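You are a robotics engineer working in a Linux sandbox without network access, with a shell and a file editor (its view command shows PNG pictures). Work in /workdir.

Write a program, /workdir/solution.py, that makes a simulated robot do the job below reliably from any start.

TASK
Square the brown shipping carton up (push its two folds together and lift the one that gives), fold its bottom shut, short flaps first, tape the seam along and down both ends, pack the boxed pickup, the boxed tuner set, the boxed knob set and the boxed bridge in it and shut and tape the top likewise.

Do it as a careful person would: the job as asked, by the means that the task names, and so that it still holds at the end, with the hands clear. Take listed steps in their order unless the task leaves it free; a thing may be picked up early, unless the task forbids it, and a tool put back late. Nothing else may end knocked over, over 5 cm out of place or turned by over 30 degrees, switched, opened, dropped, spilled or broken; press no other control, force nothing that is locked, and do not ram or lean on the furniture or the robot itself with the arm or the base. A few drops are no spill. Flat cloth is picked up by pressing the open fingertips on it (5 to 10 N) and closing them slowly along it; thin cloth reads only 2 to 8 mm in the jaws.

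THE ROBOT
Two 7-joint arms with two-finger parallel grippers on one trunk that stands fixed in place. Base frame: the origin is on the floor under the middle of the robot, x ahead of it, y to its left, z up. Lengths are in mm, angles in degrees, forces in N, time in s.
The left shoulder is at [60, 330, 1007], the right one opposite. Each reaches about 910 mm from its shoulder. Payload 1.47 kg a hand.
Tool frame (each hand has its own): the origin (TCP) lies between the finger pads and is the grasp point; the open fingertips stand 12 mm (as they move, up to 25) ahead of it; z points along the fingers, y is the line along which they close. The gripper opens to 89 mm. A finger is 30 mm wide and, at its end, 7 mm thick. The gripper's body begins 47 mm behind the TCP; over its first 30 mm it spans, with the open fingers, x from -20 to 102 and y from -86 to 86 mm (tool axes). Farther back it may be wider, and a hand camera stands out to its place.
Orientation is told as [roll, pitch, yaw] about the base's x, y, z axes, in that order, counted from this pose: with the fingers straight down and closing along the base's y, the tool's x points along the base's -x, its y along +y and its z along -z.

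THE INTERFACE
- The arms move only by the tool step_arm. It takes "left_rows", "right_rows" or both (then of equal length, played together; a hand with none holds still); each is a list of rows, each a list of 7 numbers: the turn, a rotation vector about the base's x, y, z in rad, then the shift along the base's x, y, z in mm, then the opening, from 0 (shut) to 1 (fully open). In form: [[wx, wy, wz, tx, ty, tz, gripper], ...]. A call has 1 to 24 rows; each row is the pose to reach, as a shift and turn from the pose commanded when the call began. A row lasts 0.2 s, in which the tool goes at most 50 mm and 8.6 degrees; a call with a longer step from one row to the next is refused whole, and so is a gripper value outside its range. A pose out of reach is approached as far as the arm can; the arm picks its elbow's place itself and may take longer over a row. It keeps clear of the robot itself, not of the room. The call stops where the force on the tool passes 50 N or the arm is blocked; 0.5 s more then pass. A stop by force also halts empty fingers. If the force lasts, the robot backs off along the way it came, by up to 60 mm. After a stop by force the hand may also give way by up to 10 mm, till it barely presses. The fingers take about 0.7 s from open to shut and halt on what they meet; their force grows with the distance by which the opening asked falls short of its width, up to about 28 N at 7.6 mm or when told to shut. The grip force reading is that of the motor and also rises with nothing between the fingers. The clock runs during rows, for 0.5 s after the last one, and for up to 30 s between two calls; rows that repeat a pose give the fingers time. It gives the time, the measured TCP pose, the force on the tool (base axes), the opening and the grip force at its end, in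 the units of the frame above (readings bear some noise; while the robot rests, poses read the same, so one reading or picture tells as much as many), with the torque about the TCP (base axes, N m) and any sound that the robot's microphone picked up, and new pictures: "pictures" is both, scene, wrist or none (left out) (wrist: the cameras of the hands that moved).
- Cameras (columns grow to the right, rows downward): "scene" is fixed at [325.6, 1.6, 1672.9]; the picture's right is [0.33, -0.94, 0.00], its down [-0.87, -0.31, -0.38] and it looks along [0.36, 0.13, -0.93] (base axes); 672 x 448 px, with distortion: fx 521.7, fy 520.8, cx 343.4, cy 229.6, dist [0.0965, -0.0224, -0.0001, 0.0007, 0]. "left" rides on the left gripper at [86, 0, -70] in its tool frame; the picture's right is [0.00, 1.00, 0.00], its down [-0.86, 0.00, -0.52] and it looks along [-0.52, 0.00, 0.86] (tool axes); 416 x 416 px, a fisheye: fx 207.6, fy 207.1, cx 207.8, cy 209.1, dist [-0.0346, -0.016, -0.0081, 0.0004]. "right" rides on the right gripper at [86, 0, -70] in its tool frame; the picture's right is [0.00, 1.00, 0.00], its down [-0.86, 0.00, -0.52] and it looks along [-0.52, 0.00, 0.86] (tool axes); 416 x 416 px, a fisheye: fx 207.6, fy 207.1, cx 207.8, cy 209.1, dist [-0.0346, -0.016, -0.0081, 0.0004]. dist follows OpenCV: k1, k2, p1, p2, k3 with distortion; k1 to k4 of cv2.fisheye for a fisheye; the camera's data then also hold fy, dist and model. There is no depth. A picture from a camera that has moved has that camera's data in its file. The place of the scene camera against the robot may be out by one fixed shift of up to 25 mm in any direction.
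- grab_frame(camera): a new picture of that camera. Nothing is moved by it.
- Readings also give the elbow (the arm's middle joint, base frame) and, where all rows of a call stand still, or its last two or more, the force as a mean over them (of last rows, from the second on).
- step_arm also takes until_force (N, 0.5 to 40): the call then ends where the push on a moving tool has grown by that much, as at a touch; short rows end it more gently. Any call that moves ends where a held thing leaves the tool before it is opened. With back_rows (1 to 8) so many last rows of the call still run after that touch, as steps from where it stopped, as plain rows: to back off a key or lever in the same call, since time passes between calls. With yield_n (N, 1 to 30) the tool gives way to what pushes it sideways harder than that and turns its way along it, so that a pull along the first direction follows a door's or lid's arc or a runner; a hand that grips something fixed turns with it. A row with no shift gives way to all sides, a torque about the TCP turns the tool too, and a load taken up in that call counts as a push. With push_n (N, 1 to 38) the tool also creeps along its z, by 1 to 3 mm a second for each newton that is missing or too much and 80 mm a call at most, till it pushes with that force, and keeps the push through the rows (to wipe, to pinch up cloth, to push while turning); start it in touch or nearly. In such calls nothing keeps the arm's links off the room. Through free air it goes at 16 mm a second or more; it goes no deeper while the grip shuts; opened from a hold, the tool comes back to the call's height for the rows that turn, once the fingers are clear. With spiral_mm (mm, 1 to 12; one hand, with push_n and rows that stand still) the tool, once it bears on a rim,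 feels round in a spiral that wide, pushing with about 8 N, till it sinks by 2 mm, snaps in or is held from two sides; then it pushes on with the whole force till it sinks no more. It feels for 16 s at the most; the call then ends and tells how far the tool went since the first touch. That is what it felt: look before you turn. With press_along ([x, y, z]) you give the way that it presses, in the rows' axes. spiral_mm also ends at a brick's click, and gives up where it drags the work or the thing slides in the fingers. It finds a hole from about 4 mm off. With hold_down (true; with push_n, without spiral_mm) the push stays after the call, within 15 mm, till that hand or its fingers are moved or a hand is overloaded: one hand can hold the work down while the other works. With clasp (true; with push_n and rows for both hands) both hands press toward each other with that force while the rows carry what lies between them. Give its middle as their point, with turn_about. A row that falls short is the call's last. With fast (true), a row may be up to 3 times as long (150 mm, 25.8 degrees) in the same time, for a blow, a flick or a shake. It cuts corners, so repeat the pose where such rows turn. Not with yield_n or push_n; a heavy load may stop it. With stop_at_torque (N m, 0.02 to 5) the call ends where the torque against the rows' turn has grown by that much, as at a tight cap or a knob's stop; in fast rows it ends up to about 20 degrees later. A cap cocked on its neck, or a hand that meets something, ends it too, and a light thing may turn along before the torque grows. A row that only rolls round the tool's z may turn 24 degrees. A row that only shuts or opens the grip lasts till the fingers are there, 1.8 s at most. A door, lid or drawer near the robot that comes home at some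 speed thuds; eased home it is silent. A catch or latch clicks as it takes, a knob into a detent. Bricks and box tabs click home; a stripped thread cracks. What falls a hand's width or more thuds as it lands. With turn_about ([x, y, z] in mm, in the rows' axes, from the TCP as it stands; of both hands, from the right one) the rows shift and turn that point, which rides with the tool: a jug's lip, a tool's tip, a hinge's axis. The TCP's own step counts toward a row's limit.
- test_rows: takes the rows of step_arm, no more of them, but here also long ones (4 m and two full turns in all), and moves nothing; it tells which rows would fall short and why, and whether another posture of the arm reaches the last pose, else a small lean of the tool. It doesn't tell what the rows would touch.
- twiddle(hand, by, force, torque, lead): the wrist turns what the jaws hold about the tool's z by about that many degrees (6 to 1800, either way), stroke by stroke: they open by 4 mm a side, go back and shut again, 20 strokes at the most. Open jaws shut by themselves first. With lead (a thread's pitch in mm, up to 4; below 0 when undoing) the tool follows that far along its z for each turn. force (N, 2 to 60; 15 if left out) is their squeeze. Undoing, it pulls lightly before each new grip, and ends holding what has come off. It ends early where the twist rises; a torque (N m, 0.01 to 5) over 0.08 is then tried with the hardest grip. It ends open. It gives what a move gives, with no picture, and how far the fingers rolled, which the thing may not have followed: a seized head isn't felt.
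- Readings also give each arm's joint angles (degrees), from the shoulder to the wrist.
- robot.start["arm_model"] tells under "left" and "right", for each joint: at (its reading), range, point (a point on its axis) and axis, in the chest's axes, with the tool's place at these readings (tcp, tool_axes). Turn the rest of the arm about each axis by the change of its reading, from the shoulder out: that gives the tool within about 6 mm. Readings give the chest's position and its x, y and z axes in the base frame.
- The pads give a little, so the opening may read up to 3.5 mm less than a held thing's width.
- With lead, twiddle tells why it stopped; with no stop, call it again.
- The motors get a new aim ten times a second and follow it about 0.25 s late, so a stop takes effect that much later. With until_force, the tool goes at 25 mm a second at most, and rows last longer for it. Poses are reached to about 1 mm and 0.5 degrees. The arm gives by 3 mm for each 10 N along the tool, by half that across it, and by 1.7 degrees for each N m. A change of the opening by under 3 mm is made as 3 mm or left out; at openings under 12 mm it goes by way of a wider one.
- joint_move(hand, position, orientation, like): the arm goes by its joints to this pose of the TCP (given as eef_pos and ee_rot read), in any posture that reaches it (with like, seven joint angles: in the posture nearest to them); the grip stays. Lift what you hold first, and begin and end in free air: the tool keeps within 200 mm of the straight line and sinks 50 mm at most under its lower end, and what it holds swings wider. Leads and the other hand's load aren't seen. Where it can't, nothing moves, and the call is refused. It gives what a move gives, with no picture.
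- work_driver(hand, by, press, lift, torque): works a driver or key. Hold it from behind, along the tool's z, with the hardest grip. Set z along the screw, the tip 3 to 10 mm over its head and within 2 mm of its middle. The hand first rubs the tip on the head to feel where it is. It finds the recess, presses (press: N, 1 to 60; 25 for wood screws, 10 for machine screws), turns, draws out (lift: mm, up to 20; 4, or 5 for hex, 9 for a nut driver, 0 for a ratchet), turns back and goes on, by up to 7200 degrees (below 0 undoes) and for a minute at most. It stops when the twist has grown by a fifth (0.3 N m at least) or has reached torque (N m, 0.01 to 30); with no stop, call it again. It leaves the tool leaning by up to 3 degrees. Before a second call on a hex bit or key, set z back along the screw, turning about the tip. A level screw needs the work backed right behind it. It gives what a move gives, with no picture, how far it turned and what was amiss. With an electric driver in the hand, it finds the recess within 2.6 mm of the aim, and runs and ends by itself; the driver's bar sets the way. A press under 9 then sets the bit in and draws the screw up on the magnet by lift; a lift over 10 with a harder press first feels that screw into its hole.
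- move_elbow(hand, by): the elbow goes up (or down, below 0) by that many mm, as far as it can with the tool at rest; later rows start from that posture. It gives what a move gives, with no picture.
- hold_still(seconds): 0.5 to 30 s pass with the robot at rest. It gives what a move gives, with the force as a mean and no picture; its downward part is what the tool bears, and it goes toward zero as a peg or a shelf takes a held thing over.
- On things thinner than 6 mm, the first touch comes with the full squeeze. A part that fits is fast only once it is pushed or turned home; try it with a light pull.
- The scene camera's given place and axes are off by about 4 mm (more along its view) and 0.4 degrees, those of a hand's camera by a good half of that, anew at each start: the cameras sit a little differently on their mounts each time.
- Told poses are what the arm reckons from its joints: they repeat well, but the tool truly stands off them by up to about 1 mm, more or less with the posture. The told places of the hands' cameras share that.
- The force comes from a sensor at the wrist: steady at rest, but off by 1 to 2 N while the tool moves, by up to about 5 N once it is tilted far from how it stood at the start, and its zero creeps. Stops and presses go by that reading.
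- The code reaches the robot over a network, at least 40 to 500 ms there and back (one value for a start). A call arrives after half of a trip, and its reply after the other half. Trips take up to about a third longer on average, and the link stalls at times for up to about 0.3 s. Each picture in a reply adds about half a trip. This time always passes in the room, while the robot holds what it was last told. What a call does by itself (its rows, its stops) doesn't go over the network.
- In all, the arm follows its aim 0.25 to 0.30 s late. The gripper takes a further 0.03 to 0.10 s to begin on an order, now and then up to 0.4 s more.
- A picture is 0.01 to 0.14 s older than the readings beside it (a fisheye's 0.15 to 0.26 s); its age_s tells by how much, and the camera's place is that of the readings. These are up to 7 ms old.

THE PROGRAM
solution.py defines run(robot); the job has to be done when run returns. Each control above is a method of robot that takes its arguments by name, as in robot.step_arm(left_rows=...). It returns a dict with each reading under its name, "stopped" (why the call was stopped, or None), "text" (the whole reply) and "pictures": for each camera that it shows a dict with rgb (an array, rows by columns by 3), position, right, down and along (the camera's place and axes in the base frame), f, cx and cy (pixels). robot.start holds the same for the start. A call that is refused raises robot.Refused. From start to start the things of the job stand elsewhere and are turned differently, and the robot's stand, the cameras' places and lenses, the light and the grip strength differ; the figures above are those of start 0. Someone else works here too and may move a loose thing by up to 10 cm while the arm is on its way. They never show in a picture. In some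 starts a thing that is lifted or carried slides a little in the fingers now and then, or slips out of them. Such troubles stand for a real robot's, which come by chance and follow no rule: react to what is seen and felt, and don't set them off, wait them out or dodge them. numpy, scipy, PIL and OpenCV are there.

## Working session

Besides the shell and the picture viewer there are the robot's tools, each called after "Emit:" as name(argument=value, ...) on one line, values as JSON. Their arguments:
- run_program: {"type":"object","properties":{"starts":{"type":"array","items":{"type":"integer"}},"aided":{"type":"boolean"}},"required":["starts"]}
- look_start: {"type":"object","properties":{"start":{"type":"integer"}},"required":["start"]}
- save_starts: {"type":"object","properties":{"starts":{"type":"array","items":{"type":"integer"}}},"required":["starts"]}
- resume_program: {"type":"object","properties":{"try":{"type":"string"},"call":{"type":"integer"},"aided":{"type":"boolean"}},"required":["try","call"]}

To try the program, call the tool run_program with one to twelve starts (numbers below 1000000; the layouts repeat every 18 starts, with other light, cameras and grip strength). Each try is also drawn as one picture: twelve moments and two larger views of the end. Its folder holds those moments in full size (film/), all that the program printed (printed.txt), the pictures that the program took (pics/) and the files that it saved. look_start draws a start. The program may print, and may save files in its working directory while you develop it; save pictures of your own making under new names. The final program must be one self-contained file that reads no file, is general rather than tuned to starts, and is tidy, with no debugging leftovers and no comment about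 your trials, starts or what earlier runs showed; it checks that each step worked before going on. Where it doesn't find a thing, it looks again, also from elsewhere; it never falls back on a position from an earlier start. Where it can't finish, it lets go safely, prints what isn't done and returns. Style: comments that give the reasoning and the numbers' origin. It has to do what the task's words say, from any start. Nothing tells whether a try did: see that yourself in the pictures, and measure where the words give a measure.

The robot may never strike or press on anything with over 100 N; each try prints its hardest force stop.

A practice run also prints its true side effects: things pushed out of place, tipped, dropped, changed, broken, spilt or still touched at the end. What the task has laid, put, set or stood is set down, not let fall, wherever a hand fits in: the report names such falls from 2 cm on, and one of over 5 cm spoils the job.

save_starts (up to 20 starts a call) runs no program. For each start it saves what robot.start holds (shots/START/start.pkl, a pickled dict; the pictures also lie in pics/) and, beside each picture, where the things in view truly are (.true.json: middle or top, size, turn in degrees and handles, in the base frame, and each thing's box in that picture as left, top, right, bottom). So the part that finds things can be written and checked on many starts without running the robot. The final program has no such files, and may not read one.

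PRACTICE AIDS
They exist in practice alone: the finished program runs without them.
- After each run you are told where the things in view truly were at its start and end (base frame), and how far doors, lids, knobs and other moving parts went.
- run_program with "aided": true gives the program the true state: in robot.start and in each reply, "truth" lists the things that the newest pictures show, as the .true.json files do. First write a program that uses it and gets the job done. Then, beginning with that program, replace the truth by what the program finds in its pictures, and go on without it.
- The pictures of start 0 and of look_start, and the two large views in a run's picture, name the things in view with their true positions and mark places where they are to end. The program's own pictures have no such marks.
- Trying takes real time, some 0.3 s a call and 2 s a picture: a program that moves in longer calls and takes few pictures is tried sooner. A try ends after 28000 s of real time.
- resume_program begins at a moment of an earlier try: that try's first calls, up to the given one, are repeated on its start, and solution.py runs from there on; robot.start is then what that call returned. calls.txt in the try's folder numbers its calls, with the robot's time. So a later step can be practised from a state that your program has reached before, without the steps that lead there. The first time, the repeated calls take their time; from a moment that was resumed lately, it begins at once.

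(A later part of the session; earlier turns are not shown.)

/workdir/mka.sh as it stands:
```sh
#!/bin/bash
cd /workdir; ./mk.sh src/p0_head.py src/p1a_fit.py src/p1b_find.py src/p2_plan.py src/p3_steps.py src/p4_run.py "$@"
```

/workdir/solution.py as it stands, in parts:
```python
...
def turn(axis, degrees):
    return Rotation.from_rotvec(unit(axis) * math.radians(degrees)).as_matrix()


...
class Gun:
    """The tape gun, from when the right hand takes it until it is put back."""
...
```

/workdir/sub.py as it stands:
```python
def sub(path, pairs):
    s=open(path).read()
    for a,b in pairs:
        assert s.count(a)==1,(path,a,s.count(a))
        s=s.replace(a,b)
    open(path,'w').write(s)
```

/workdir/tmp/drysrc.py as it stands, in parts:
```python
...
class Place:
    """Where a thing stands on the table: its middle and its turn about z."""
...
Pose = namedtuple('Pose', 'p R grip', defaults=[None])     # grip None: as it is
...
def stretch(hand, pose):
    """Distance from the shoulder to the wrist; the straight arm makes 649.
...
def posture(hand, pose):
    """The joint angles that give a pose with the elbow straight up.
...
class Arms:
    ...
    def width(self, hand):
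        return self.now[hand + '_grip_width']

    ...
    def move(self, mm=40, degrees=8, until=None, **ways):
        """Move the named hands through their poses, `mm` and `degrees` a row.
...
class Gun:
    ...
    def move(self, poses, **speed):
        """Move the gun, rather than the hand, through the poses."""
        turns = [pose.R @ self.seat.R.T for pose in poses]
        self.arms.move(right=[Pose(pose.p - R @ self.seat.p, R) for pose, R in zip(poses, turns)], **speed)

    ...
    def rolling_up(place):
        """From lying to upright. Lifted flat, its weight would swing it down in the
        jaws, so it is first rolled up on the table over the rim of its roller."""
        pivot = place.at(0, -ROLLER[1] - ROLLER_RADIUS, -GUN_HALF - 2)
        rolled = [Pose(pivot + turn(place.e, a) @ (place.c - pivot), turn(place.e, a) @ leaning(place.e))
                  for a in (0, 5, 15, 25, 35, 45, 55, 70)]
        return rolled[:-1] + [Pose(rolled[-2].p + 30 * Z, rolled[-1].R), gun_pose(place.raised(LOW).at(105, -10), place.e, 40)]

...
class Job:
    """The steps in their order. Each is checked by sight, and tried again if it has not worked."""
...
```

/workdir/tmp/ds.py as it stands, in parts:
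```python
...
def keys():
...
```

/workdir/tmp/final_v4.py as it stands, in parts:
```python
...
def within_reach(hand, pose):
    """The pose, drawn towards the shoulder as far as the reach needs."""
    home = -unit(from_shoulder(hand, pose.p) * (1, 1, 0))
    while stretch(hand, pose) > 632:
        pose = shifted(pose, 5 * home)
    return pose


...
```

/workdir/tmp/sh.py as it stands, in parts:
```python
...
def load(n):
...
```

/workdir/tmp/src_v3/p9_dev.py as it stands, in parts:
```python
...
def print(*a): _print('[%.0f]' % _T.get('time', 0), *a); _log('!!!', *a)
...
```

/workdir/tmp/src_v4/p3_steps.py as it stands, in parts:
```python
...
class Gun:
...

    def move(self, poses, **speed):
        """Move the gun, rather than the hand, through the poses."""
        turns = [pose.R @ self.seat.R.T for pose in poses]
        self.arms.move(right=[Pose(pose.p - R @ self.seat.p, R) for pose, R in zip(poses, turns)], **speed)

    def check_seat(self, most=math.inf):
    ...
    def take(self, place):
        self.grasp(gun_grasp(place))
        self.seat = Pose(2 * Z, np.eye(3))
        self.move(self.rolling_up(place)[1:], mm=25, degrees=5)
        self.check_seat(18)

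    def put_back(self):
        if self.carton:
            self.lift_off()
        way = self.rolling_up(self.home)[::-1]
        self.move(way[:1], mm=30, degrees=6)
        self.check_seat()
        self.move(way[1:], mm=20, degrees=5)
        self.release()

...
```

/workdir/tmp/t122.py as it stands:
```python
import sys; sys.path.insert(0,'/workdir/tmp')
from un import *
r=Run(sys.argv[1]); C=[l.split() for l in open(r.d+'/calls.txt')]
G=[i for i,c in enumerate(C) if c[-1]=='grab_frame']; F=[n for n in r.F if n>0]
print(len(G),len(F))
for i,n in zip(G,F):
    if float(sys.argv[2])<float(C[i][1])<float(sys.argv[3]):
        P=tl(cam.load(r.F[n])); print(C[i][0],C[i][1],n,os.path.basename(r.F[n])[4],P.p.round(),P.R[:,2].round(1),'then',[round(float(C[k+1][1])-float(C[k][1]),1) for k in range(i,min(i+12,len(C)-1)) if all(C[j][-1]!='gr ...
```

```bash
cd /workdir; md5sum solution.py; cat tmp/audit.py | head -30; ./py tmp/audit.py 085; awk '$2>=140 && $2<=345' runs/085_start529/calls.txt | awk '{printf "%s:%s%s ", $1, $2, ($4=="step_arm"?"":"("substr($4,1,5)")")}'; echo; ./py tmp/t122.py 085_start529 150 345 | cut -c1-130
```

```text
863d91afa1f568d59cf926ca0a8a13df  solution.py
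"""Montage per run: bottom seam, bottom ends, packed contents, top seam, top ends."""
import sys,glob,json,numpy as np
from PIL import Image, ImageDraw
rows=[]
for d in sorted(sum((glob.glob('/workdir/runs/%s*'%r) for r in sys.argv[1:]),[])):
    P=[]
    for f in sorted(glob.glob(d+'/pics/*.json'), key=lambda f:int(f.split('/')[-1].split('_')[0])):
        if 'scene' in f or 'true' in f: continue
        j=json.load(open(f)); P.append((f[:-5]+'.png',np.array(j['position']),np.array(j['along'])))
    def far(z): return [i for i,(f,p,a) in enumerate(P) if abs(p[2]-z)<2 and abs(a[2]+0.86)<0.02 and a[0]<-0.15 and abs(a[1])>0.2]
    b,t=far(866+52.75+60+70),far(792.75+52.75+60+70)
    row=[]
    for idx in (b,t):
        if idx:
            i=idx[-1]; row+= [P[i-1][0],P[i][0],P[min(i+1,len(P)-1)][0]]
    # packed contents: the last look from both sides before the short top flaps are folded
    looks=[i for i,(f,p,a) in enumerate(P) if b and i>b[-1] and abs(p[2]-(792.75+215+70*0.906-86*0.4226))<3]
    first=[i for i in looks if i>b[-1]+8]
    if first: row.insert(3,P[first[0]][0])
    print(d,b,t,len(P))
    rows.append((d,row))
W=Image.new('RGB',(230*7,230*len(rows)))
for j,(d,r) in enumerate(rows):
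    for i,f in enumerate(r): W.paste(Image.open(f).crop((68,40,348,320)).resize((230,230)),(230*i,230*j))
    ImageDraw.Draw(W).text((2,230*j+2),d.split('/')[-1],fill='yellow')
W.save('tmp/a.png')
/workdir/runs/085_start524 [34] [84] 86
/workdir/runs/085_start525 [30] [80] 82
/workdir/runs/085_start526 [34] [87] 89
/workdir/runs/085_start527 [30] [96] 98
/workdir/runs/085_start528 [34] [94] 96
/workdir/runs/085_start529 [63] [125] 127
/workdir/runs/085_start530 [34] [93] 95
/workdir/runs/085_start531 [30] [84] 86
/workdir/runs/085_start532 [34] [87] 89
/workdir/runs/085_start533 [34] [93] 95
/workdir/runs/085_start534 [34] [93] 95
/workdir/runs/085_start535 [30] [84] 86
71:140.1 72:141.7 73:143.5 74:146.9 75:148.5 76:150.8 77:152.0 78:152.1(grab_) 79:152.2(grab_) 80:155.1 81:155.3(grab_) 82:155.4(grab_) 83:159.4 84:161.6 85:162.4 86:162.5(grab_) 87:162.7(grab_) 88:167.1 89:167.9 90:168.0(grab_) 91:169.6 92:169.7(grab_) 93:171.1 94:173.7 95:174.9 96:180.4 97:181.4 98:181.5(grab_) 99:185.7 100:185.7(grab_) 101:187.4 102:187.5(grab_) 103:189.7 104:191.5 105:197.0 106:199.0 107:199.1(grab_) 108:200.1 109:203.1 110:207.7 111:209.3 112:210.7 113:211.6 114:212.4 115:216.0 116:217.0 117:217.9 118:219.3 119:220.1 120:221.0 121:222.4 122:224.1 123:225.5 124:229.1 125:230.3 126:233.6 127:233.7(grab_) 128:235.8 129:236.7 130:238.1 131:238.2(grab_) 132:240.3 133:241.1 134:242.6 135:242.6(grab_) 136:245.2 137:246.0 138:248.0 139:248.1(grab_) 140:250.0 141:250.8 142:252.3 143:257.1 144:258.9(joint) 145:258.9(grab_) 146:259.1(grab_) 147:269.4 148:271.2(joint) 149:271.3(grab_) 150:271.5(grab_) 151:284.1 152:284.2(grab_) 153:284.3(grab_) 154:292.4 155:294.0(joint) 156:294.1(grab_) 157:294.2(grab_) 158:301.2 159:301.3(grab_) 160:301.4(grab_) 161:306.8 162:306.8(grab_) 163:313.3 164:314.1 165:315.3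 166:316.7 167:318.1 168:319.5 169:324.1 170:325.9(joint) 171:326.0(grab_) 172:326.1(grab_) 173:331.8 174:333.4(joint) 175:333.5(grab_) 176:333.6(grab_) 177:337.2 178:337.3(grab_) 179:337.4(grab_) 180:341.8 181:344.0 182:344.9 183:344.9(grab_) 
125 125
78 152.1 100 l [ 509.  141. 1082.] [-0.  -0.4 -0.9] then []
79 152.2 101 r [ 491.  -58. 1081.] [ 0.   0.4 -0.9] then [2.9]
81 155.3 103 l [ 509.  143. 1082.] [-0.  -0.4 -0.9] then []
82 155.4 104 r [ 493.  -56. 1081.] [ 0.   0.4 -0.9] then [4.0, 2.2, 0.8]
86 162.5 109 l [445.  46. 937.] [ 0.4 -0.6 -0.7] then []
87 162.7 110 r [ 493.  -56. 1081.] [ 0.   0.4 -0.9] then [4.4, 0.8]
90 168.0 113 r [ 657. -412.  919.] [-0. -0. -1.] then [1.6]
92 169.7 115 r [ 626. -415.  836.] [-0.  0. -1.] then [1.4, 2.6, 1.2, 5.5, 1.0]
98 181.5 123 r [ 611. -425.  943.] [-0.1  1.   0. ] then [4.2]
100 185.7 125 r [686.   5. 978.] [0.1 1.  0. ] then [1.7]
102 187.5 127 r [ 704.   22. 1041.] [0.1 1.  0. ] then [2.2, 1.8, 5.5, 2.0]
107 199.1 133 r [ 483.   45. 1108.] [0.1 1.  0. ] then [1.0, 3.0, 4.6, 1.6, 1.4, 0.9, 0.8, 3.6, 1.0, 0.9, 1.4, 0.8]
127 233.7 156 r [ 613. -431.  941.] [-0.1  1.   0. ] then [2.1, 0.9, 1.4]
131 238.2 160 r [ 615. -431.  943.] [-0.1  1.   0. ] then [2.1, 0.8, 1.5]
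135 242.6 165 r [ 614. -429.  943.] [-0.1  1.   0. ] then [2.6, 0.8, 2.0]
139 248.1 169 r [ 615. -430.  943.] [-0.1  1.   0. ] then [1.9, 0.8, 1.5, 4.8, 1.8]
145 258.9 176 l [ 520.  200. 1061.] [ 0. -0. -1.] then []
146 259.1 177 r [ 520. -199. 1060.] [ 0. -0. -1.] then [10.3, 1.8]
149 271.3 181 l [ 599.  150. 1061.] [ 0.4 -0.  -0.9] then []
150 271.5 182 r [ 600. -150. 1060.] [ 0.4  0.  -0.9] then [12.6]
152 284.2 184 l [ 559.  421. 1061.] [ 0.4 -0.  -0.9] then []
153 284.3 185 r [ 559. -420. 1060.] [ 0.4 -0.  -0.9] then [8.1, 1.6]
156 294.1 189 l [ 429.  300. 1061.] [-0. -0. -1.] then []
157 294.2 190 r [ 430. -301. 1060.] [-0.  0. -1.] then [7.0]
159 301.3 192 l [ 510.  146. 1082.] [-0.  -0.4 -0.9] then []
160 301.4 193 r [ 491.  -54. 1081.] [ 0.   0.4 -0.9] then [5.4]
162 306.8 195 r [ 614. -431.  943.] [-0.1  1.   0. ] then [6.5, 0.8, 1.2, 1.4, 1.4, 1.4, 4.6, 1.8]
171 326.0 205 l [ 504.  243. 1061.] [ 0. -0. -1.] then []
172 326.1 206 r [ 505. -158. 1060.] [ 0. -0. -1.] then [5.7, 1.6]
175 333.5 210 l [ 545.  206. 1082.] [-0.  -0.4 -0.9] then []
176 333.6 211 r [ 535.    5. 1081.] [ 0.   0.4 -0.9] then [3.6]
178 337.3 213 l [ 506.  147. 1081.] [-0.  -0.4 -0.9] then []
179 337.4 214 r [ 495.  -51. 1081.] [ 0.   0.4 -0.9] then [4.4, 2.2, 0.9]
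183 344.9 218 l [446.  49. 937.] [ 0.4 -0.6 -0.7] then []
```

View /workdir/tmp/a.png

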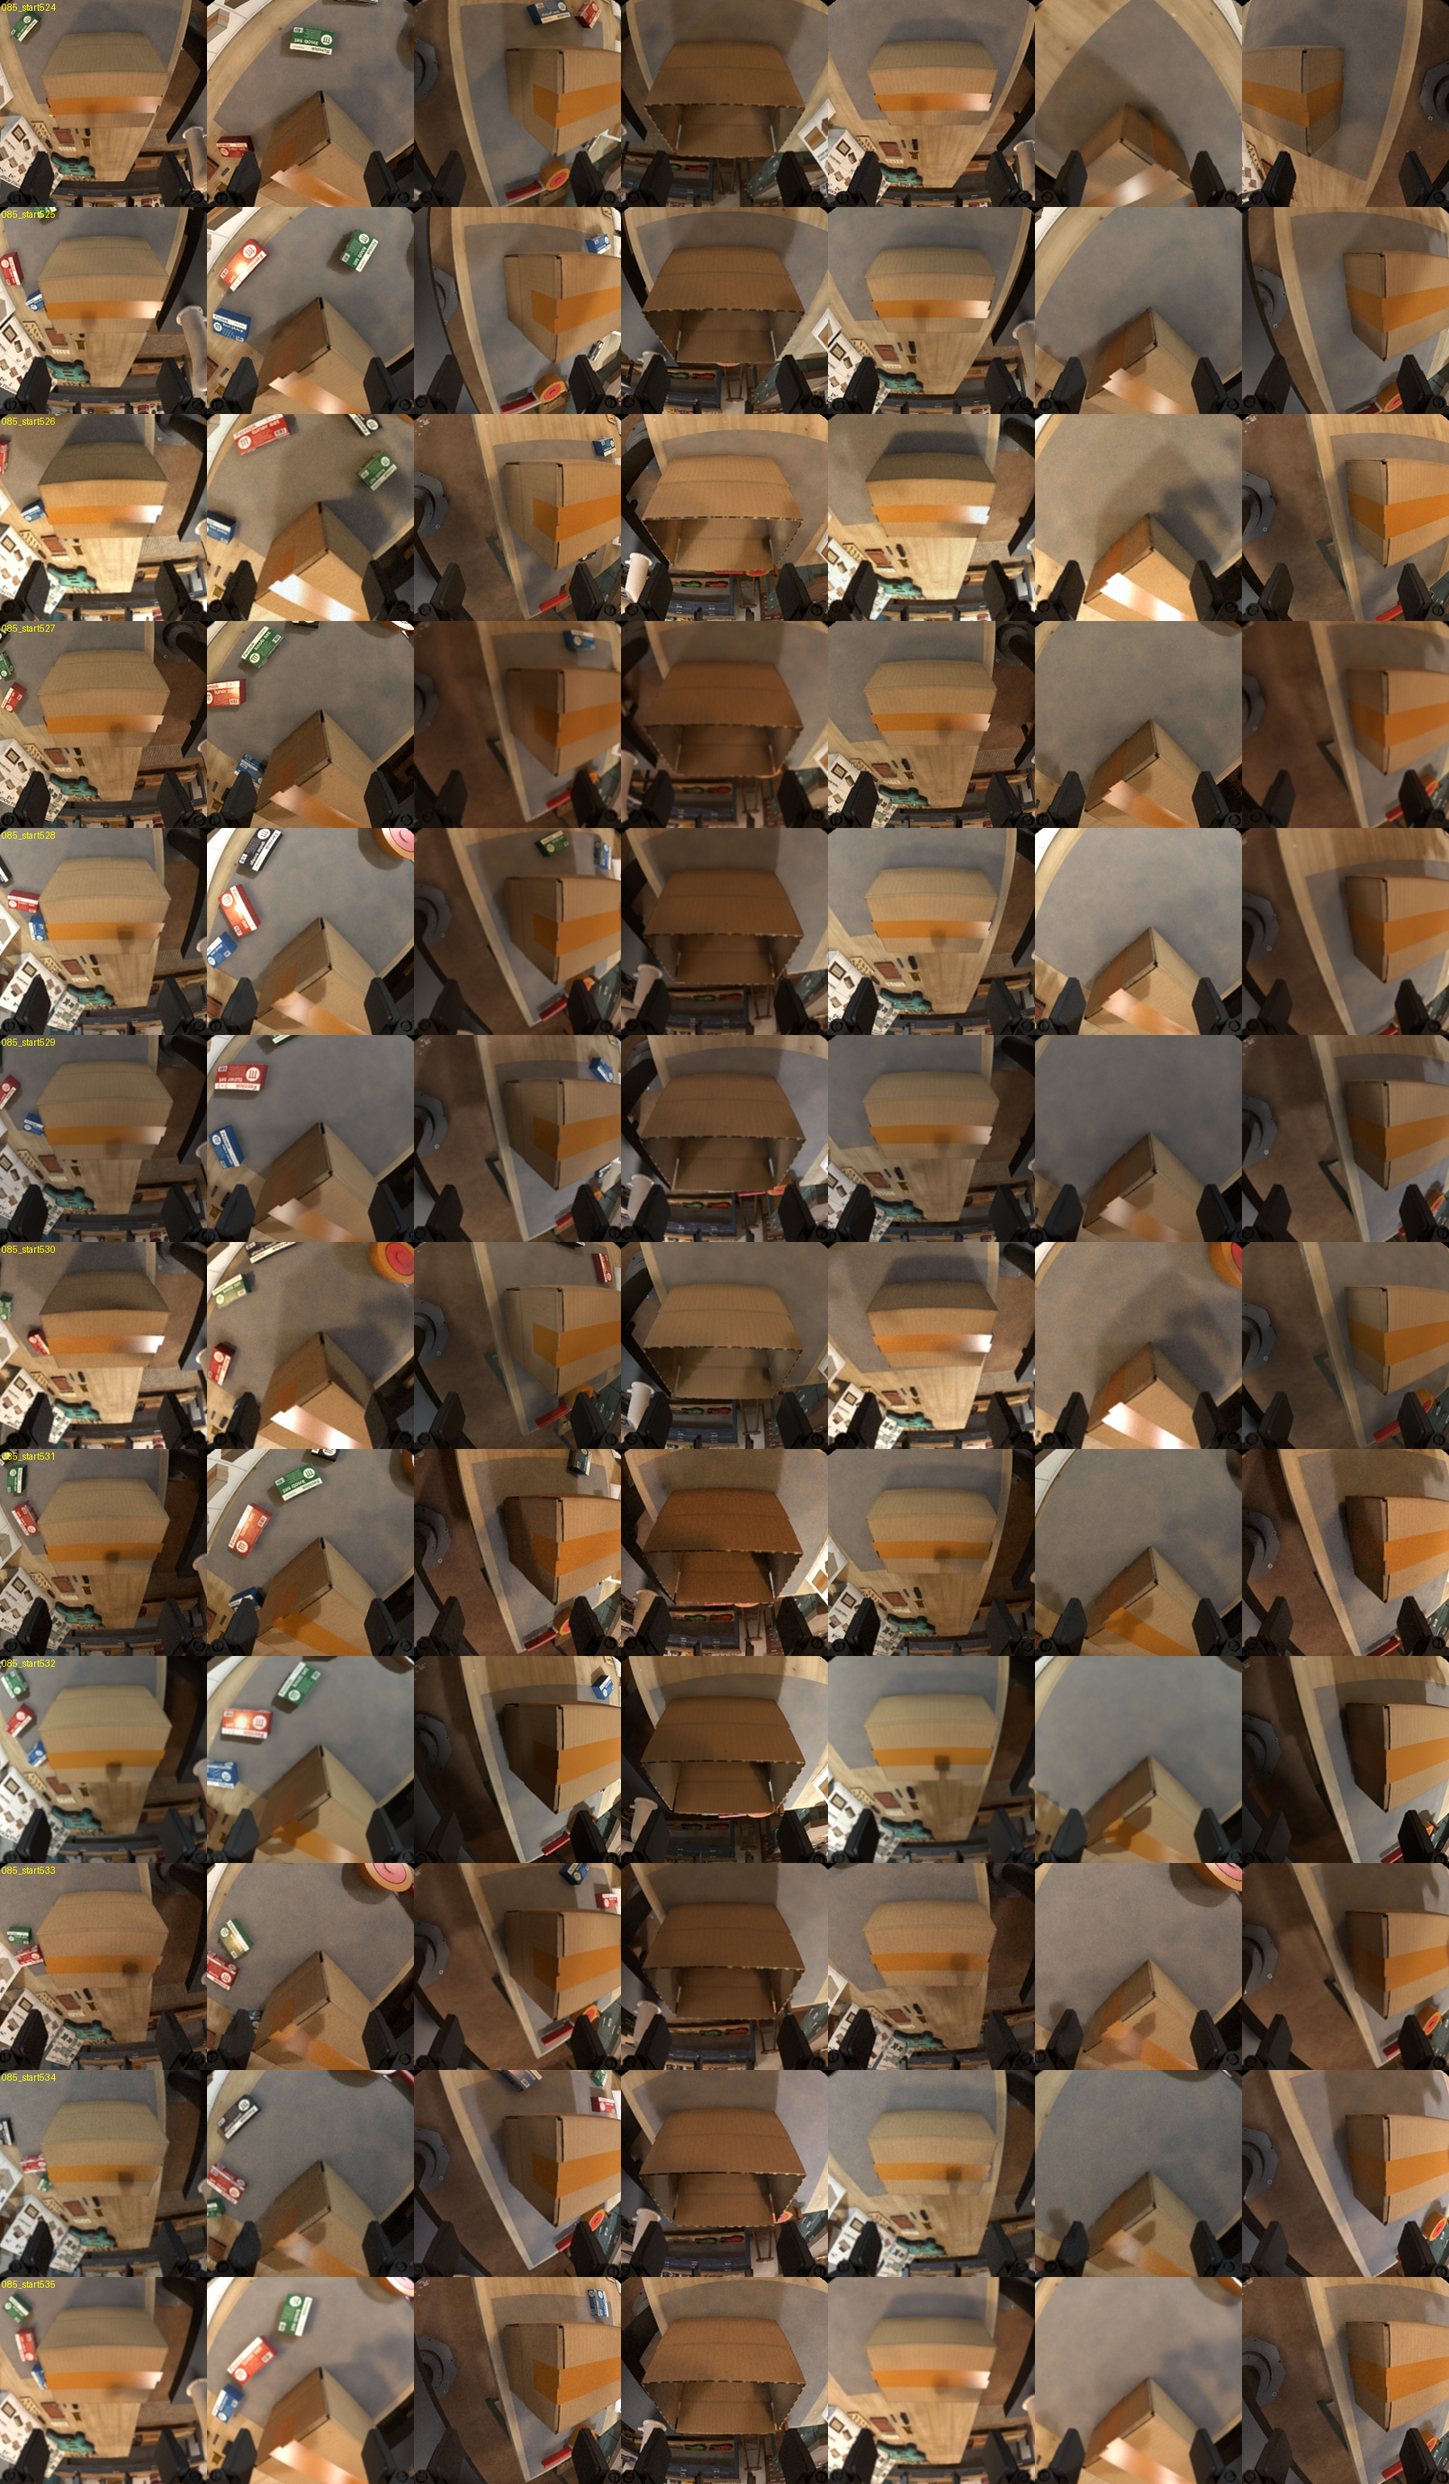

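```bash
cd /workdir && cat > src/p9_res.py <<'E'


def run(robot):
    job = Job(robot); arms = job.arms
    print(arms.now['right_joint angles'], arms.pose('right').p)
    arms.holding['right'] = 'gun'; arms.shut_to['right'] = arms.width('right')
    arms.sent['right'] = arms.aim['right'] = arms.sent['right']._replace(grip=0.0)
    gun = job.gun; gun.home = Place(625, -411, 769, 5); gun.seat = Pose(2 * Z, np.eye(3))
    way = gun.rolling_up(gun.home)[::-1]
    for pose in way:
        print('want', pose.p.round(), np.round(posture('right', pose)), round(stretch('right', pose)))
    try: gun.move(way[1:], mm=20, degrees=5)
    except Trouble as t: print(t)
    print(arms.now['text'])
    print([j['range'] for j in robot.start['arm_model']['right']['joints']] if 'arm_model' in robot.start else '')
E
./mka.sh src/p9_dev.py src/p9_res.py
```

```text
built
```

Emit:
resume_program(try="085_start529", call=127, aided=true)

```text
start 529: the program crashed; ended at 240 s after 2 calls; force stops 0; side effects: order gun is still touched; picture: runs/086_start529/film.png
truly, at the start (base frame, mm): boxed pickup middle [728.0, 149.0, 758.0], turned 144.0 degrees; brown shipping carton inside top [545.0, -64.0, 818.0], turned -119.0 degrees; boxed tuner set middle [787.0, -5.0, 757.0], turned 30.0 degrees; boxed knob set middle [779.0, -137.0, 755.0], turned 73.0 degrees; boxed bridge middle [783.0, -263.0, 754.0], turned 0.0 degrees; brown shipping carton back bottom flap middle [434.0, -174.0, 751.0], turned to 0.0 degrees (shut 90.0, open 0.0); brown shipping carton back wall middle [512.0, -217.0, 751.0], turned to 178.0 degrees (shut 90.0, open 0.0); brown shipping carton left bottom flap middle [524.0, -18.0, 748.0], turned to 0.0 degrees (shut 90.0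, open 0.0); brown shipping carton front bottom flap middle [506.0, -42.0, 742.0], turned to 0.0 degrees (shut 90.0, open 0.0); brown shipping carton back top flap middle [589.0, -260.0, 751.0], turned to 0.0 degrees (shut 90.0, open 0.0); brown shipping carton left wall middle [599.0, -59.0, 748.0], turned to 2.0 degrees (shut 90.0, open 0.0); wound copper coil middle [655.0, 350.0, 746.0], turned -90.0 degrees; brown shipping carton front top flap middle [662.0, -128.0, 742.0], turned to 0.0 degrees (shut 90.0, open 0.0); brown shipping carton left top flap middle [673.0, -100.0, 748.0], turned to 0.0 degrees (shut 90.0, open 0.0); flat ceramic magnet middle [705.0, 350.0, 743.0], turned -90.0 degrees; red tape gun middle [665.0, -390.0, 769.0], turned 5.0 degrees
truly, at the end (base frame, mm): brown shipping carton middle [509.0, 125.0, 866.0], turned 176.0 degrees; boxed pickup middle [728.0, 149.0, 758.0], turned 144.0 degrees; brown shipping carton inside top [504.0, 48.0, 911.0], turned 176.0 degrees; boxed tuner set middle [787.0, -5.0, 757.0], turned 30.0 degrees; boxed knob set middle [779.0, -137.0, 755.0], turned 73.0 degrees; boxed bridge middle [783.0, -263.0, 754.0], turned 0.0 degrees; red tape gun middle [666.0, -390.0, 769.0], turned 5.0 degrees; brown shipping carton front bottom flap middle [506.0, 86.0, 917.0], turned to 90.3 degrees (shut 90.0, open 0.0); brown shipping carton left bottom flap middle [570.0, 45.0, 913.0], turned to 90.0 degrees (shut 90.0, open 0.0); brown shipping carton back bottom flap middle [497.0, 10.0, 917.0], turned to 90.3 degrees (shut 90.0, open 0.0); brown shipping carton right bottom flap middle [433.0, 51.0, 913.0], turned to 90.0 degrees (shut 90.0, open 0.0); brown shipping carton left wall middle [609.0, 41.0,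 866.0], turned to 88.4 degrees (shut 90.0, open 0.0); brown shipping carton back wall middle [495.0, -29.0, 866.0], turned to 91.6 degrees (shut 90.0, open 0.0); brown shipping carton right wall middle [395.0, 55.0, 866.0], turned to 88.4 degrees (shut 90.0, open 0.0); brown shipping carton front top flap middle [509.0, 123.0, 778.0], turned to 1.8 degrees (shut 90.0, open 0.0); brown shipping carton left top flap middle [608.0, 41.0, 782.0], turned to 0.0 degrees (shut 90.0, open 0.0)
truly, parts that move: brown shipping carton back bottom flap turns from 90 (shut) to 0 (open) degrees: 0 at the start, -0.2 to 90.3 on the way, 90.3 at the end; brown shipping carton back wall turns from 90 (shut) to 0 (open) degrees: 178 at the start, 45 to 178 on the way, 91.6 at the end; brown shipping carton left bottom flap turns from 90 (shut) to 0 (open) degrees: 0 at the start, 0 to 121.4 on the way, 90 at the end; brown shipping carton front bottom flap turns from 90 (shut) to 0 (open) degrees: 0 at the start, -0.3 to 90.3 on the way, 90.3 at the end; brown shipping carton back top flap turns from 90 (shut) to 0 (open) degrees: 0 at the start, -0.7 to 2.2 on the way, 0.9 at the end; brown shipping carton left wall turns from 90 (shut) to 0 (open) degrees: 2 at the start, 2 to 135 on the way, 88.4 at the end; brown shipping carton front top flap turns from 90 (shut) to 0 (open) degrees: 0 at the start, 0 to 4.7 on the way, 1.8 at the end; brown shipping carton left top flap turns from 90 (shut) to 0 (open) degrees: 0 at the start, 0 to 0 on the way, 0 at the end
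[0] [-38.3, 69.7, 10.6, 47.7, 61.2, 123.9, 8.5] [ 613.  -430.8  941.4]
[0] want [ 612. -422.  944.] [-34.  62.   0.  59.  68. 123.   3.] 608
[0] want [ 629. -456.  823.] [-33.  72.   0.  46.  52. 110. -42.] 631
[0] want [ 629. -456.  793.] [-29.  61.   0.  62.  43.  94. -46.] 606
[0] want [ 628. -446.  792.] [-26.  52.   0.  74.  38.  83. -46.] 581
[0] want [ 627. -437.  789.] [-22.  45.   0.  83.  32.  72. -43.] 557
[0] want [ 627. -428.  785.] [-18.  40.   0.  91.  26.  62. -38.] 536
[0] want [ 626. -421.  780.] [-14.  37.   0.  97.  18.  52. -31.] 516
[0] want [ 625. -414.  773.] [-10.  35.   0. 102.   7.  45. -20.] 501
[0] want [ 625. -411.  769.] [ -8.  34.   0. 104.   0.  42. -13.] 495
[0] time: 240.3
left_eef_pos: [557.2, 111.8, 1025.9]
left_ee_rot: [-0.1, -30.2, -95.3]
left_ft_force: [-0.1, 0.4, 0.1]
left_ft_torque: [-0.03, 0.01, 0.0]
left_grip_width: 52.9
left_grip_force: 0.1
left_joint angles: [11.2, 8.5, 1.0, 101.9, 32.2, 69.2, 85.2]
left_elbow: [153.1, 311.0, 1289.0]
right_eef_pos: [625.9, -410.8, 772.1]
right_ee_rot: [0.1, 0.4, -174.8]
right_ft_force: [-0.4, -0.5, -3.6]
right_ft_torque: [0.0, 0.13, -0.01]
right_grip_width: 21.8
right_grip_force: 28.1
right_joint angles: [8.7, 35.6, -18.9, 103.7, 16.0, 42.9, -23.8]
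right_elbow: [271.0, -315.1, 1215.9]
right joints allow a turn about the tool's z of: [220.0, -190.0]
chest position: [0.1, 0.1, 1007.1]
chest axes: [[1.0, 0.0, -0.0001], [0.0, 1.0, 0.0], [0.0001, 0.0, 1.0]]
Traceback (most recent call last):
  File "solution.py", line 2304, in run
    print([j['range'] for j in robot.start['arm_model']['right']['joints']] if 'arm_model' in robot.start else '')
                               ~~~~~~~~~~~~~~~~~~~~~~~~~~~~~~~~~^^^^^^^^^^
KeyError: 'joints'
```

```bash
cd /workdir && cp tmp/final_v4.py solution.py; cat runs/086_start529/moves.txt | cut -c1-200
```

```text
239.2 run:2301 |r 626 -416 778 F -0.3 -0.8 -3.9 w22/28 q 2 36 -15 100 22 49 -31  
240.3 run:2301 |r 626 -411 772 F -0.4 -0.5 -3.6 w22/28 q 9 36 -19 104 16 43 -24  
```

```bash
cd /workdir && cat > tmp/t133.py <<'E'
import json,glob,re,numpy as np,sys
sys.path.insert(0,'.')
from solution import *
guns={}
for n in range(260):
    for f in glob.glob(f'shots/{n}/pics/*.true.json')+glob.glob(f'shots/{n}/*.true.json'):
        j=json.load(open(f)); j=j['things'] if isinstance(j,dict) else j
        for t in j:
            if t['name']=='red tape gun': guns[n%18]=t
for k,t in sorted(guns.items()):
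    P=Place(*(np.array(t['centre'])+turn(Z,t['yaw'])@(-42,-17,0))[:2],769,t['yaw'])
    print(k,P,[round(stretch('right',p)) for p in Gun.rolling_up(P)][4:])
# the model's stretch against the elbow's angle, from the logs
for d in sorted(glob.glob('runs/08[0-3]*/moves.txt')):
    best=min((int(m.group(2).split()[3]),l.split()[1],m.group(0)) for l in open(d) for m in re.finditer(r'\|([lr]) .*? q ((?:-?\d+ ?){7})',l))
    print(d[5:17],best)
E
./py tmp/t133.py | cut -c1-130; ./py - <<'E'
import pickle
s=pickle.load(open('shots/12/start.pkl','rb'))
print([v['range'] for k,v in s['arm_model']['right'].items() if isinstance(v,dict) and 'range' in v] or s['arm_model']['right'].keys())
E
```

```text
0 (572, -249) turned 0 [444, 454, 468, 484, 461]
1 (536, -296) turned 1 [423, 438, 458, 478, 454]
2 (484, -435) turned -8 [410, 433, 459, 485, 462]
3 (353, -271) turned -4 [227, 245, 269, 296, 272]
4 (542, -402) turned -4 [454, 474, 497, 521, 497]
5 (616, -441) turned -3 [540, 561, 584, 606, 583]
6 (478, -398) turned 5 [420, 448, 478, 508, 486]
7 (625, -411) turned 5 [557, 581, 606, 631, 608]
8 (521, -299) turned 0 [406, 422, 441, 462, 438]
9 (463, -364) turned 0 [377, 401, 427, 454, 431]
10 (525, -391) turned 6 [461, 488, 516, 544, 521]
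11 (512, -356) turned -8 [395, 411, 430, 451, 427]
12 (557, -397) turned 1 [479, 502, 526, 551, 528]
13 (502, -318) turned -1 [391, 409, 430, 452, 428]
14 (448, -243) turned 4 [333, 349, 369, 391, 366]
15 (507, -347) turned -5 [395, 412, 433, 455, 431]
16 (620, -444) turned -1 [551, 573, 597, 620, 597]
17 (565, -304) turned -1 [446, 461, 478, 497, 474]
080_start453 (52, 'fetch:2120', '|l 676 106 1001 F 0.1 0.3 0.1 w70/0 q 16 42 8 52 -6 87 -71 ')
080_start456 (45, 'approach:1928', '|r 711 -49 818 F 0.3 0.1 0.9 w70/0 q 33 64 -24 45 23 74 49 ')
080_start461 (47, 'approach:1928', '|r 766 -279 808 F 0.0 0.2 -0.5 w68/0 q 6 62 -4 47 4 71 -105 ')
080_start462 (44, 'fetch:2126', '|l 750 152 808 F 0.2 -0.1 -0.1 w65/0 q 8 65 16 44 -15 73 -118 ')
080_start464 (48, 'fetch:2126', '|r 703 -36 810 F -0.2 -0.3 1.0 w70/0 q 26 62 -4 48 4 70 -159 ')
080_start466 (47, 'rise:1847', '|l 569 77 1033 F 0.0 0.4 -0.3 w62/0 q 5 48 9 47 36 115 117 ')
082_start450 (24, '_check_reached:381', '|l 641 301 930 F 0.3 -0.1 -0.4 w44/16 q 3 63 6 24 -8 119 85 ')
082_start451 (29, '_check_reached:381', '|l 678 113 972 F -0.2 0.4 -1.1 w44/14 q 13 57 12 29 -2 101 137 ')
082_start454 (48, 'fetch:2128', '|l 701 167 1001 F -0.3 -0.4 0.1 w72/0 q -0 46 32 48 -23 90 33 ')
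082_start457 (18, '_check_reached:381', '|l 694 162 939 F 0.4 0.0 -1.4 w52/15 q 6 67 4 18 17 106 154 ')
082_start458 (44, 'fetch:2134', '|r 788 -16 826 F 0.4 -0.5 0.0 w0/23 q 22 66 2 44 -2 50 -46 ')
082_start463 (25, '_check_reached:381', '|r 646 -36 983 F 0.5 0.1 0.2 w44/16 q 28 58 -4 25 3 103 -89 ')
083_start468 (23, '_check_reached:381', '|l 660 311 1144 F 0.1 0.6 0.2 w89/0 q -1 44 11 23 -8 113 -97 ')
083_start469 (45, 'fetch:2134', '|l 723 73 806 F -0.1 0.9 -0.2 w65/0 q 26 64 -12 45 12 72 134 ')
083_start471 (25, '_check_reached:381', '|r 628 -216 1171 F 0.1 0.1 0.0 w88/0 q 14 40 -8 25 6 115 128 ')
083_start472 (43, '_tumble:2307', '|r 592 -239 1200 F -0.3 0.3 -0.5 w89/0 q 1 26 17 43 -8 112 -154 ')
dict_keys(['at', 'range', 'point', 'axis', 'slides', 'tcp', 'tool_axes'])
```

```bash
cd /workdir && cat > tmp/ed29.py <<'E'
from sub import sub
sub('src/p3_steps.py', [
('''    def move(self, poses, **speed):
        """Move the gun, rather than the hand, through the poses."""
        turns = [pose.R @ self.seat.R.T for pose in poses]
        self.arms.move(right=[Pose(pose.p - R @ self.seat.p, R) for pose, R in zip(poses, turns)], **speed)
''', '''    def move(self, poses, loose=False, **speed):
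        """Move the gun, rather than the hand, through the poses. `loose` ones yield to the arm's reach."""
        turns = [pose.R @ self.seat.R.T for pose in poses]
        way = [Pose(pose.p - R @ self.seat.p, R) for pose, R in zip(poses, turns)]
        self.arms.move(right=[within_reach('right', pose) for pose in way] if loose else way, **speed)
'''),
("self.move(self.rolling_up(place)[1:], mm=25, degrees=5)", "self.move(self.rolling_up(place)[1:], loose=True, mm=25, degrees=5)"),
("self.move(way[:1], mm=30, degrees=6)", "self.move(way[:1], loose=True, mm=30, degrees=6)"),
("self.move(way[1:], mm=20, degrees=5)", "self.move(way[1:], loose=True, mm=20, degrees=5)"),
])
E
./py tmp/ed29.py
cat > tmp/t134.py <<'E'
# least elbow angle (23 = straight) by step in all dev logs
import glob,re,collections
W=collections.defaultdict(list)
for f in sorted(glob.glob('runs/0[67]*/moves.txt')+glob.glob('runs/080*/moves.txt')):
    worst={}
    for l in open(f):
        w=l.split()[1].split(':')[0]
        for m in re.finditer(r'\|([lr]) .*? q ((?:-?\d+ ?){7})',l):
            q=list(map(int,m.group(2).split()))
            worst[w,m.group(1)]=min(worst.get((w,m.group(1)),99),q[3])
    for k,v in worst.items():
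        if v<44: W[k].append((v,f.split('/')[1][:3]+'/'+f.split('/')[1][9:]))
for k,v in sorted(W.items()): print(k,sorted(v)[:6])
E
./py tmp/t134.py; ./mka.sh src/p9_dev.py
```

```text
('take', 'r') [(41, '072/439')]
built
```

Emit:
run_program(starts=[475,484], aided=true)

```text
start 475: the program ran to its end; ended at 670 s after 391 calls; force stops 0; side effects: none; picture: runs/087_start475/film.png
truly, at the start (base frame, mm): boxed pickup middle [728.0, 149.0, 758.0], turned 144.0 degrees; brown shipping carton inside top [545.0, -64.0, 818.0], turned -119.0 degrees; boxed tuner set middle [787.0, -5.0, 757.0], turned 30.0 degrees; boxed knob set middle [779.0, -137.0, 755.0], turned 73.0 degrees; boxed bridge middle [783.0, -263.0, 754.0], turned 0.0 degrees; brown shipping carton back wall middle [512.0, -217.0, 751.0], turned to 178.0 degrees (shut 90.0, open 0.0); brown shipping carton back top flap middle [589.0, -260.0, 751.0], turned to 0.0 degrees (shut 90.0, open 0.0); brown shipping carton back bottom flap middle [434.0, -174.0, 751.0], turned to 0.0 degrees (shut 90.0, open 0.0); red tape gun middle [665.0, -390.0, 769.0], turned 5.0 degrees; brown shipping carton left bottom flap middle [524.0, -18.0, 748.0], turned to 0.0 degrees (shut 90.0, open 0.0); brown shipping carton front bottom flap middle [506.0, -42.0, 742.0], turned to 0.0 degrees (shut 90.0, open 0.0); brown shipping carton front top flap middle [662.0, -128.0, 742.0], turned to 0.0 degrees (shut 90.0, open 0.0); brown shipping carton left wall middle [599.0, -59.0, 748.0], turned to 2.0 degrees (shut 90.0, open 0.0); brown shipping carton left top flap middle [673.0, -100.0, 748.0], turned to 0.0 degrees (shut 90.0, open 0.0); wound copper coil middle [655.0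, 350.0, 746.0], turned -90.0 degrees; flat ceramic magnet middle [705.0, 350.0, 743.0], turned -90.0 degrees
truly, at the end (base frame, mm): brown shipping carton middle [512.0, 113.0, 792.0], turned -7.0 degrees; brown shipping carton right top flap middle [573.0, 27.0, 839.0], turned to 89.7 degrees (shut 90.0, open 0.0); brown shipping carton back top flap middle [502.0, -3.0, 843.0], turned to 90.0 degrees (shut 90.0, open 0.0); brown shipping carton left top flap middle [437.0, 45.0, 839.0], turned to 89.7 degrees (shut 90.0, open 0.0); brown shipping carton right wall middle [611.0, 23.0, 792.0], turned to 88.4 degrees (shut 90.0, open 0.0); brown shipping carton left wall middle [399.0, 49.0, 792.0], turned to 88.4 degrees (shut 90.0, open 0.0); brown shipping carton front top flap middle [508.0, 75.0, 843.0], turned to 90.0 degrees (shut 90.0, open 0.0); brown shipping carton back wall middle [498.0, -40.0, 792.0], turned to 91.6 degrees (shut 90.0, open 0.0); carton leaflet middle [972.0, -55.0, 873.0], turned -90.0 degrees; red tape gun middle [666.0, -390.0, 769.0], turned 5.0 degrees
truly, parts that move: brown shipping carton back wall turns from 90 (shut) to 0 (open) degrees: 178 at the start, 45 to 178 on the way, 91.6 at the end; brown shipping carton back top flap turns from 90 (shut) to 0 (open) degrees: 0 at the start, -0.6 to 90 on the way, 90 at the end; brown shipping carton back bottom flap turns from 90 (shut) to 0 (open) degrees: 0 at the start, -1.5 to 90.3 on the way, 90 at the end; brown shipping carton left bottom flap turns from 90 (shut) to 0 (open) degrees: 0 at the start, 0 to 125.3 on the way, 89.7 at the end; brown shipping carton front bottom flap turns from 90 (shut) to 0 (open) degrees: 0 at the start, -2.6 to 90.3 on the way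, 90 at the end; brown shipping carton front top flap turns from 90 (shut) to 0 (open) degrees: 0 at the start, 0 to 90 on the way, 90 at the end; brown shipping carton left wall turns from 90 (shut) to 0 (open) degrees: 2 at the start, 2 to 135 on the way, 88.4 at the end; brown shipping carton left top flap turns from 90 (shut) to 0 (open) degrees: 0 at the start, 0 to 105.7 on the way, 89.7 at the end
[337] Trying to pack the tuner set: the tuner set is no longer where it was.

start 484: the program ran to its end; ended at 723 s after 398 calls; force stops 0; side effects: none; picture: runs/087_start484/film.png
truly, at the start (base frame, mm): boxed pickup middle [678.0, 92.0, 758.0], turned -100.0 degrees; brown shipping carton inside top [590.0, -99.0, 818.0], turned -94.0 degrees; boxed tuner set middle [801.0, -31.0, 757.0], turned -91.0 degrees; boxed knob set middle [812.0, -165.0, 755.0], turned -103.0 degrees; boxed bridge middle [777.0, -304.0, 754.0], turned -92.0 degrees; brown shipping carton left bottom flap middle [552.0, -67.0, 748.0], turned to 0.0 degrees (shut 90.0, open 0.0); brown shipping carton front bottom flap middle [546.0, -96.0, 742.0], turned to 0.0 degrees (shut 90.0, open 0.0); brown shipping carton left wall middle [636.0, -72.0, 748.0], turned to 2.0 degrees (shut 90.0, open 0.0); brown shipping carton back bottom flap middle [535.0, -246.0, 751.0], turned to 0.0 degrees (shut 90.0, open 0.0); wound copper coil middle [705.0, 300.0, 746.0], turned -90.0 degrees; brown shipping carton left top flap middle [721.0, -78.0, 748.0], turned to 0.0 degrees (shut 90.0, open 0.0); brown shipping carton back wall middle [624.0, -252.0, 751.0], turned to 178.0 degrees (shut 90.0, open 0.0); flat ceramic magnet middle [755.0, 300.0, 743.0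], turned -90.0 degrees; brown shipping carton front top flap middle [723.0, -109.0, 742.0], turned to 0.0 degrees (shut 90.0, open 0.0)
truly, at the end (base frame, mm): brown shipping carton middle [561.0, 25.0, 792.0], turned -7.0 degrees; brown shipping carton right top flap middle [623.0, -62.0, 839.0], turned to 89.9 degrees (shut 90.0, open 0.0); brown shipping carton back top flap middle [553.0, -90.0, 843.0], turned to 90.1 degrees (shut 90.0, open 0.0); brown shipping carton right wall middle [661.0, -65.0, 792.0], turned to 87.5 degrees (shut 90.0, open 0.0); brown shipping carton left top flap middle [487.0, -41.0, 839.0], turned to 89.9 degrees (shut 90.0, open 0.0); brown shipping carton left wall middle [449.0, -38.0, 792.0], turned to 87.5 degrees (shut 90.0, open 0.0); brown shipping carton front top flap middle [556.0, -13.0, 843.0], turned to 90.3 degrees (shut 90.0, open 0.0); brown shipping carton back wall middle [548.0, -128.0, 792.0], turned to 92.5 degrees (shut 90.0, open 0.0); carton leaflet middle [957.0, -85.0, 873.0], turned -89.0 degrees; red tape gun middle [662.0, -430.0, 769.0], turned 1.0 degrees
truly, parts that move: brown shipping carton left bottom flap turns from 90 (shut) to 0 (open) degrees: 0 at the start, 0 to 122.6 on the way, 89.7 at the end; brown shipping carton front bottom flap turns from 90 (shut) to 0 (open) degrees: 0 at the start, -2 to 90.3 on the way, 90 at the end; brown shipping carton left wall turns from 90 (shut) to 0 (open) degrees: 2 at the start, 2 to 135 on the way, 87.5 at the end; brown shipping carton back bottom flap turns from 90 (shut) to 0 (open) degrees: 0 at the start, -1.4 to 90.3 on the way, 90 at the end; brown shipping carton left top flap turns from 90 (shut) to 0 (open) degrees: 0 at the start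, 0 to 108.4 on the way, 89.9 at the end; brown shipping carton back wall turns from 90 (shut) to 0 (open) degrees: 178 at the start, 45 to 178 on the way, 92.5 at the end; brown shipping carton front top flap turns from 90 (shut) to 0 (open) degrees: 0 at the start, -0.5 to 90.3 on the way, 90.3 at the end; brown shipping carton back top flap turns from 90 (shut) to 0 (open) degrees: 0 at the start, -0.8 to 90.2 on the way, 90.1 at the end
```

```bash
cd /workdir && cp tmp/final_v4.py solution.py; grep -h "take:\|put_back:" runs/087_*/moves.txt | cut -c1-110; grep -h "seat" runs/087_start475/dev.txt | cut -c1-130
```

```text
178.2 take:1547 |r 614 -432 918 F -1.0 1.2 -3.1 w22/28 q -40 67 14 53 54 117 -3  
179.4 take:1547 |r 610 -424 944 F -1.0 1.6 -3.3 w22/28 q -41 63 15 59 57 117 5  
228.7 put_back:1554 |r 610 -428 943 F -0.7 1.8 -3.2 w22/28 q -36 62 3 59 65 121 3  
234.5 put_back:1556 |r 625 -420 781 F 0.0 0.6 -1.8 w22/28 q 4 37 -20 99 29 53 -36  
235.7 put_back:1556 |r 623 -413 773 F 0.6 -0.2 -2.6 w22/28 q 14 36 -24 104 21 44 -27  
600.3 take:1547 |r 615 -432 917 F -0.5 1.4 -3.2 w22/28 q -45 68 24 54 46 113 -1  
601.3 take:1547 |r 611 -424 944 F -0.9 1.7 -3.1 w22/28 q -46 64 24 60 50 113 8  
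651.6 put_back:1554 |r 610 -428 942 F -0.3 2.5 -2.4 w22/28 q -37 62 6 60 63 120 3  
657.4 put_back:1556 |r 623 -412 774 F -0.3 -0.4 -2.1 w22/28 q 11 36 -21 104 18 44 -24  
188.4 take:1547 |r 612 -472 890 F 0.9 0.9 -3.9 w22/22 q -51 69 30 55 38 107 -10  
190.1 take:1547 |r 606 -456 944 F 1.3 0.6 -3.9 w22/22 q -54 63 30 64 48 108 8  
248.1 put_back:1554 |r 606 -463 943 F 1.5 0.8 -3.3 w22/22 q -44 64 13 57 58 118 6  
254.1 put_back:1556 |r 620 -451 774 F 0.4 -0.2 -2.3 w22/22 q -6 35 -9 101 14 46 -24  
255.0 put_back:1556 |r 619 -448 772 F 0.4 0.8 -1.1 w22/22 q -1 35 -12 103 10 43 -20  
642.4 take:1547 |r 610 -476 890 F 1.5 0.4 -3.6 w22/23 q -42 70 11 48 52 117 -14  
644.2 take:1547 |r 606 -462 944 F 1.4 0.8 -3.7 w22/22 q -44 63 12 58 59 118 5  
700.0 put_back:1554 |r 605 -463 944 F 2.0 0.9 -3.2 w22/21 q -40 62 4 58 65 121 4  
706.1 put_back:1556 |r 618 -459 782 F 0.9 -0.1 -1.7 w22/22 q -3 38 -18 97 31 55 -38  
707.8 put_back:1556 |r 618 -448 772 F 0.5 0.3 -1.9 w22/22 q 9 36 -24 104 20 43 -27  
179   seat [-0.3 -1.   4. ] [0.71] true [-0.1  0.   5.2] -0.4 y-19.6 roller err [-0.2 -1.   1.4]
183   seat [ 0.6 -0.5  4.5] [0.73] true [-1.2 -0.   5.9] -0.4 y-17.6 roller err [ 1.8 -0.5 -0.3]
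185   seat [ 0.3 -1.2  4.5] [0.73] true [-1.5  0.   5.8] -0.2 y-16.5 roller err [ 1.9 -1.2 -1.3]
197   seat [-0.1 -1.   4. ] [0.74] true [-1.   0.   5.5] 0.1 y-18.7 roller err [ 0.9 -1.  -0.6]
229   seat [0.4 0.3 2.5] [0.68] true [0.2 0.  5.7] -1.2 y-18.7 roller err [0.2 0.3 2. ]
601   seat [-0.2 -0.5  3.8] [0.73] true [0.8 0.  5. ] 0.5 y-18.8 roller err [-1.  -0.5  0.5]
605   seat [ 0.4 -1.2  4.3] [0.71] true [-0.9  0.   4.9] 0.4 y-18.0 roller err [ 1.3 -1.2 -0.7]
606   seat [ 0.8 -1.   4.7] [0.73] true [-1.4  0.   5.6] 0.6 y-16.9 roller err [ 2.3 -1.  -2.7]
618   seat [-0.1 -1.2  4.3] [0.71] true [-1.1 -0.   4.9] 1.1 y-18.5 roller err [ 1.  -1.2 -1.9]
652   seat [ 0.2 -0.2  4.3] [0.71] true [0.2 0.  5.2] 0.1 y-19.2 roller err [ 0.  -0.2 -2.3]
```

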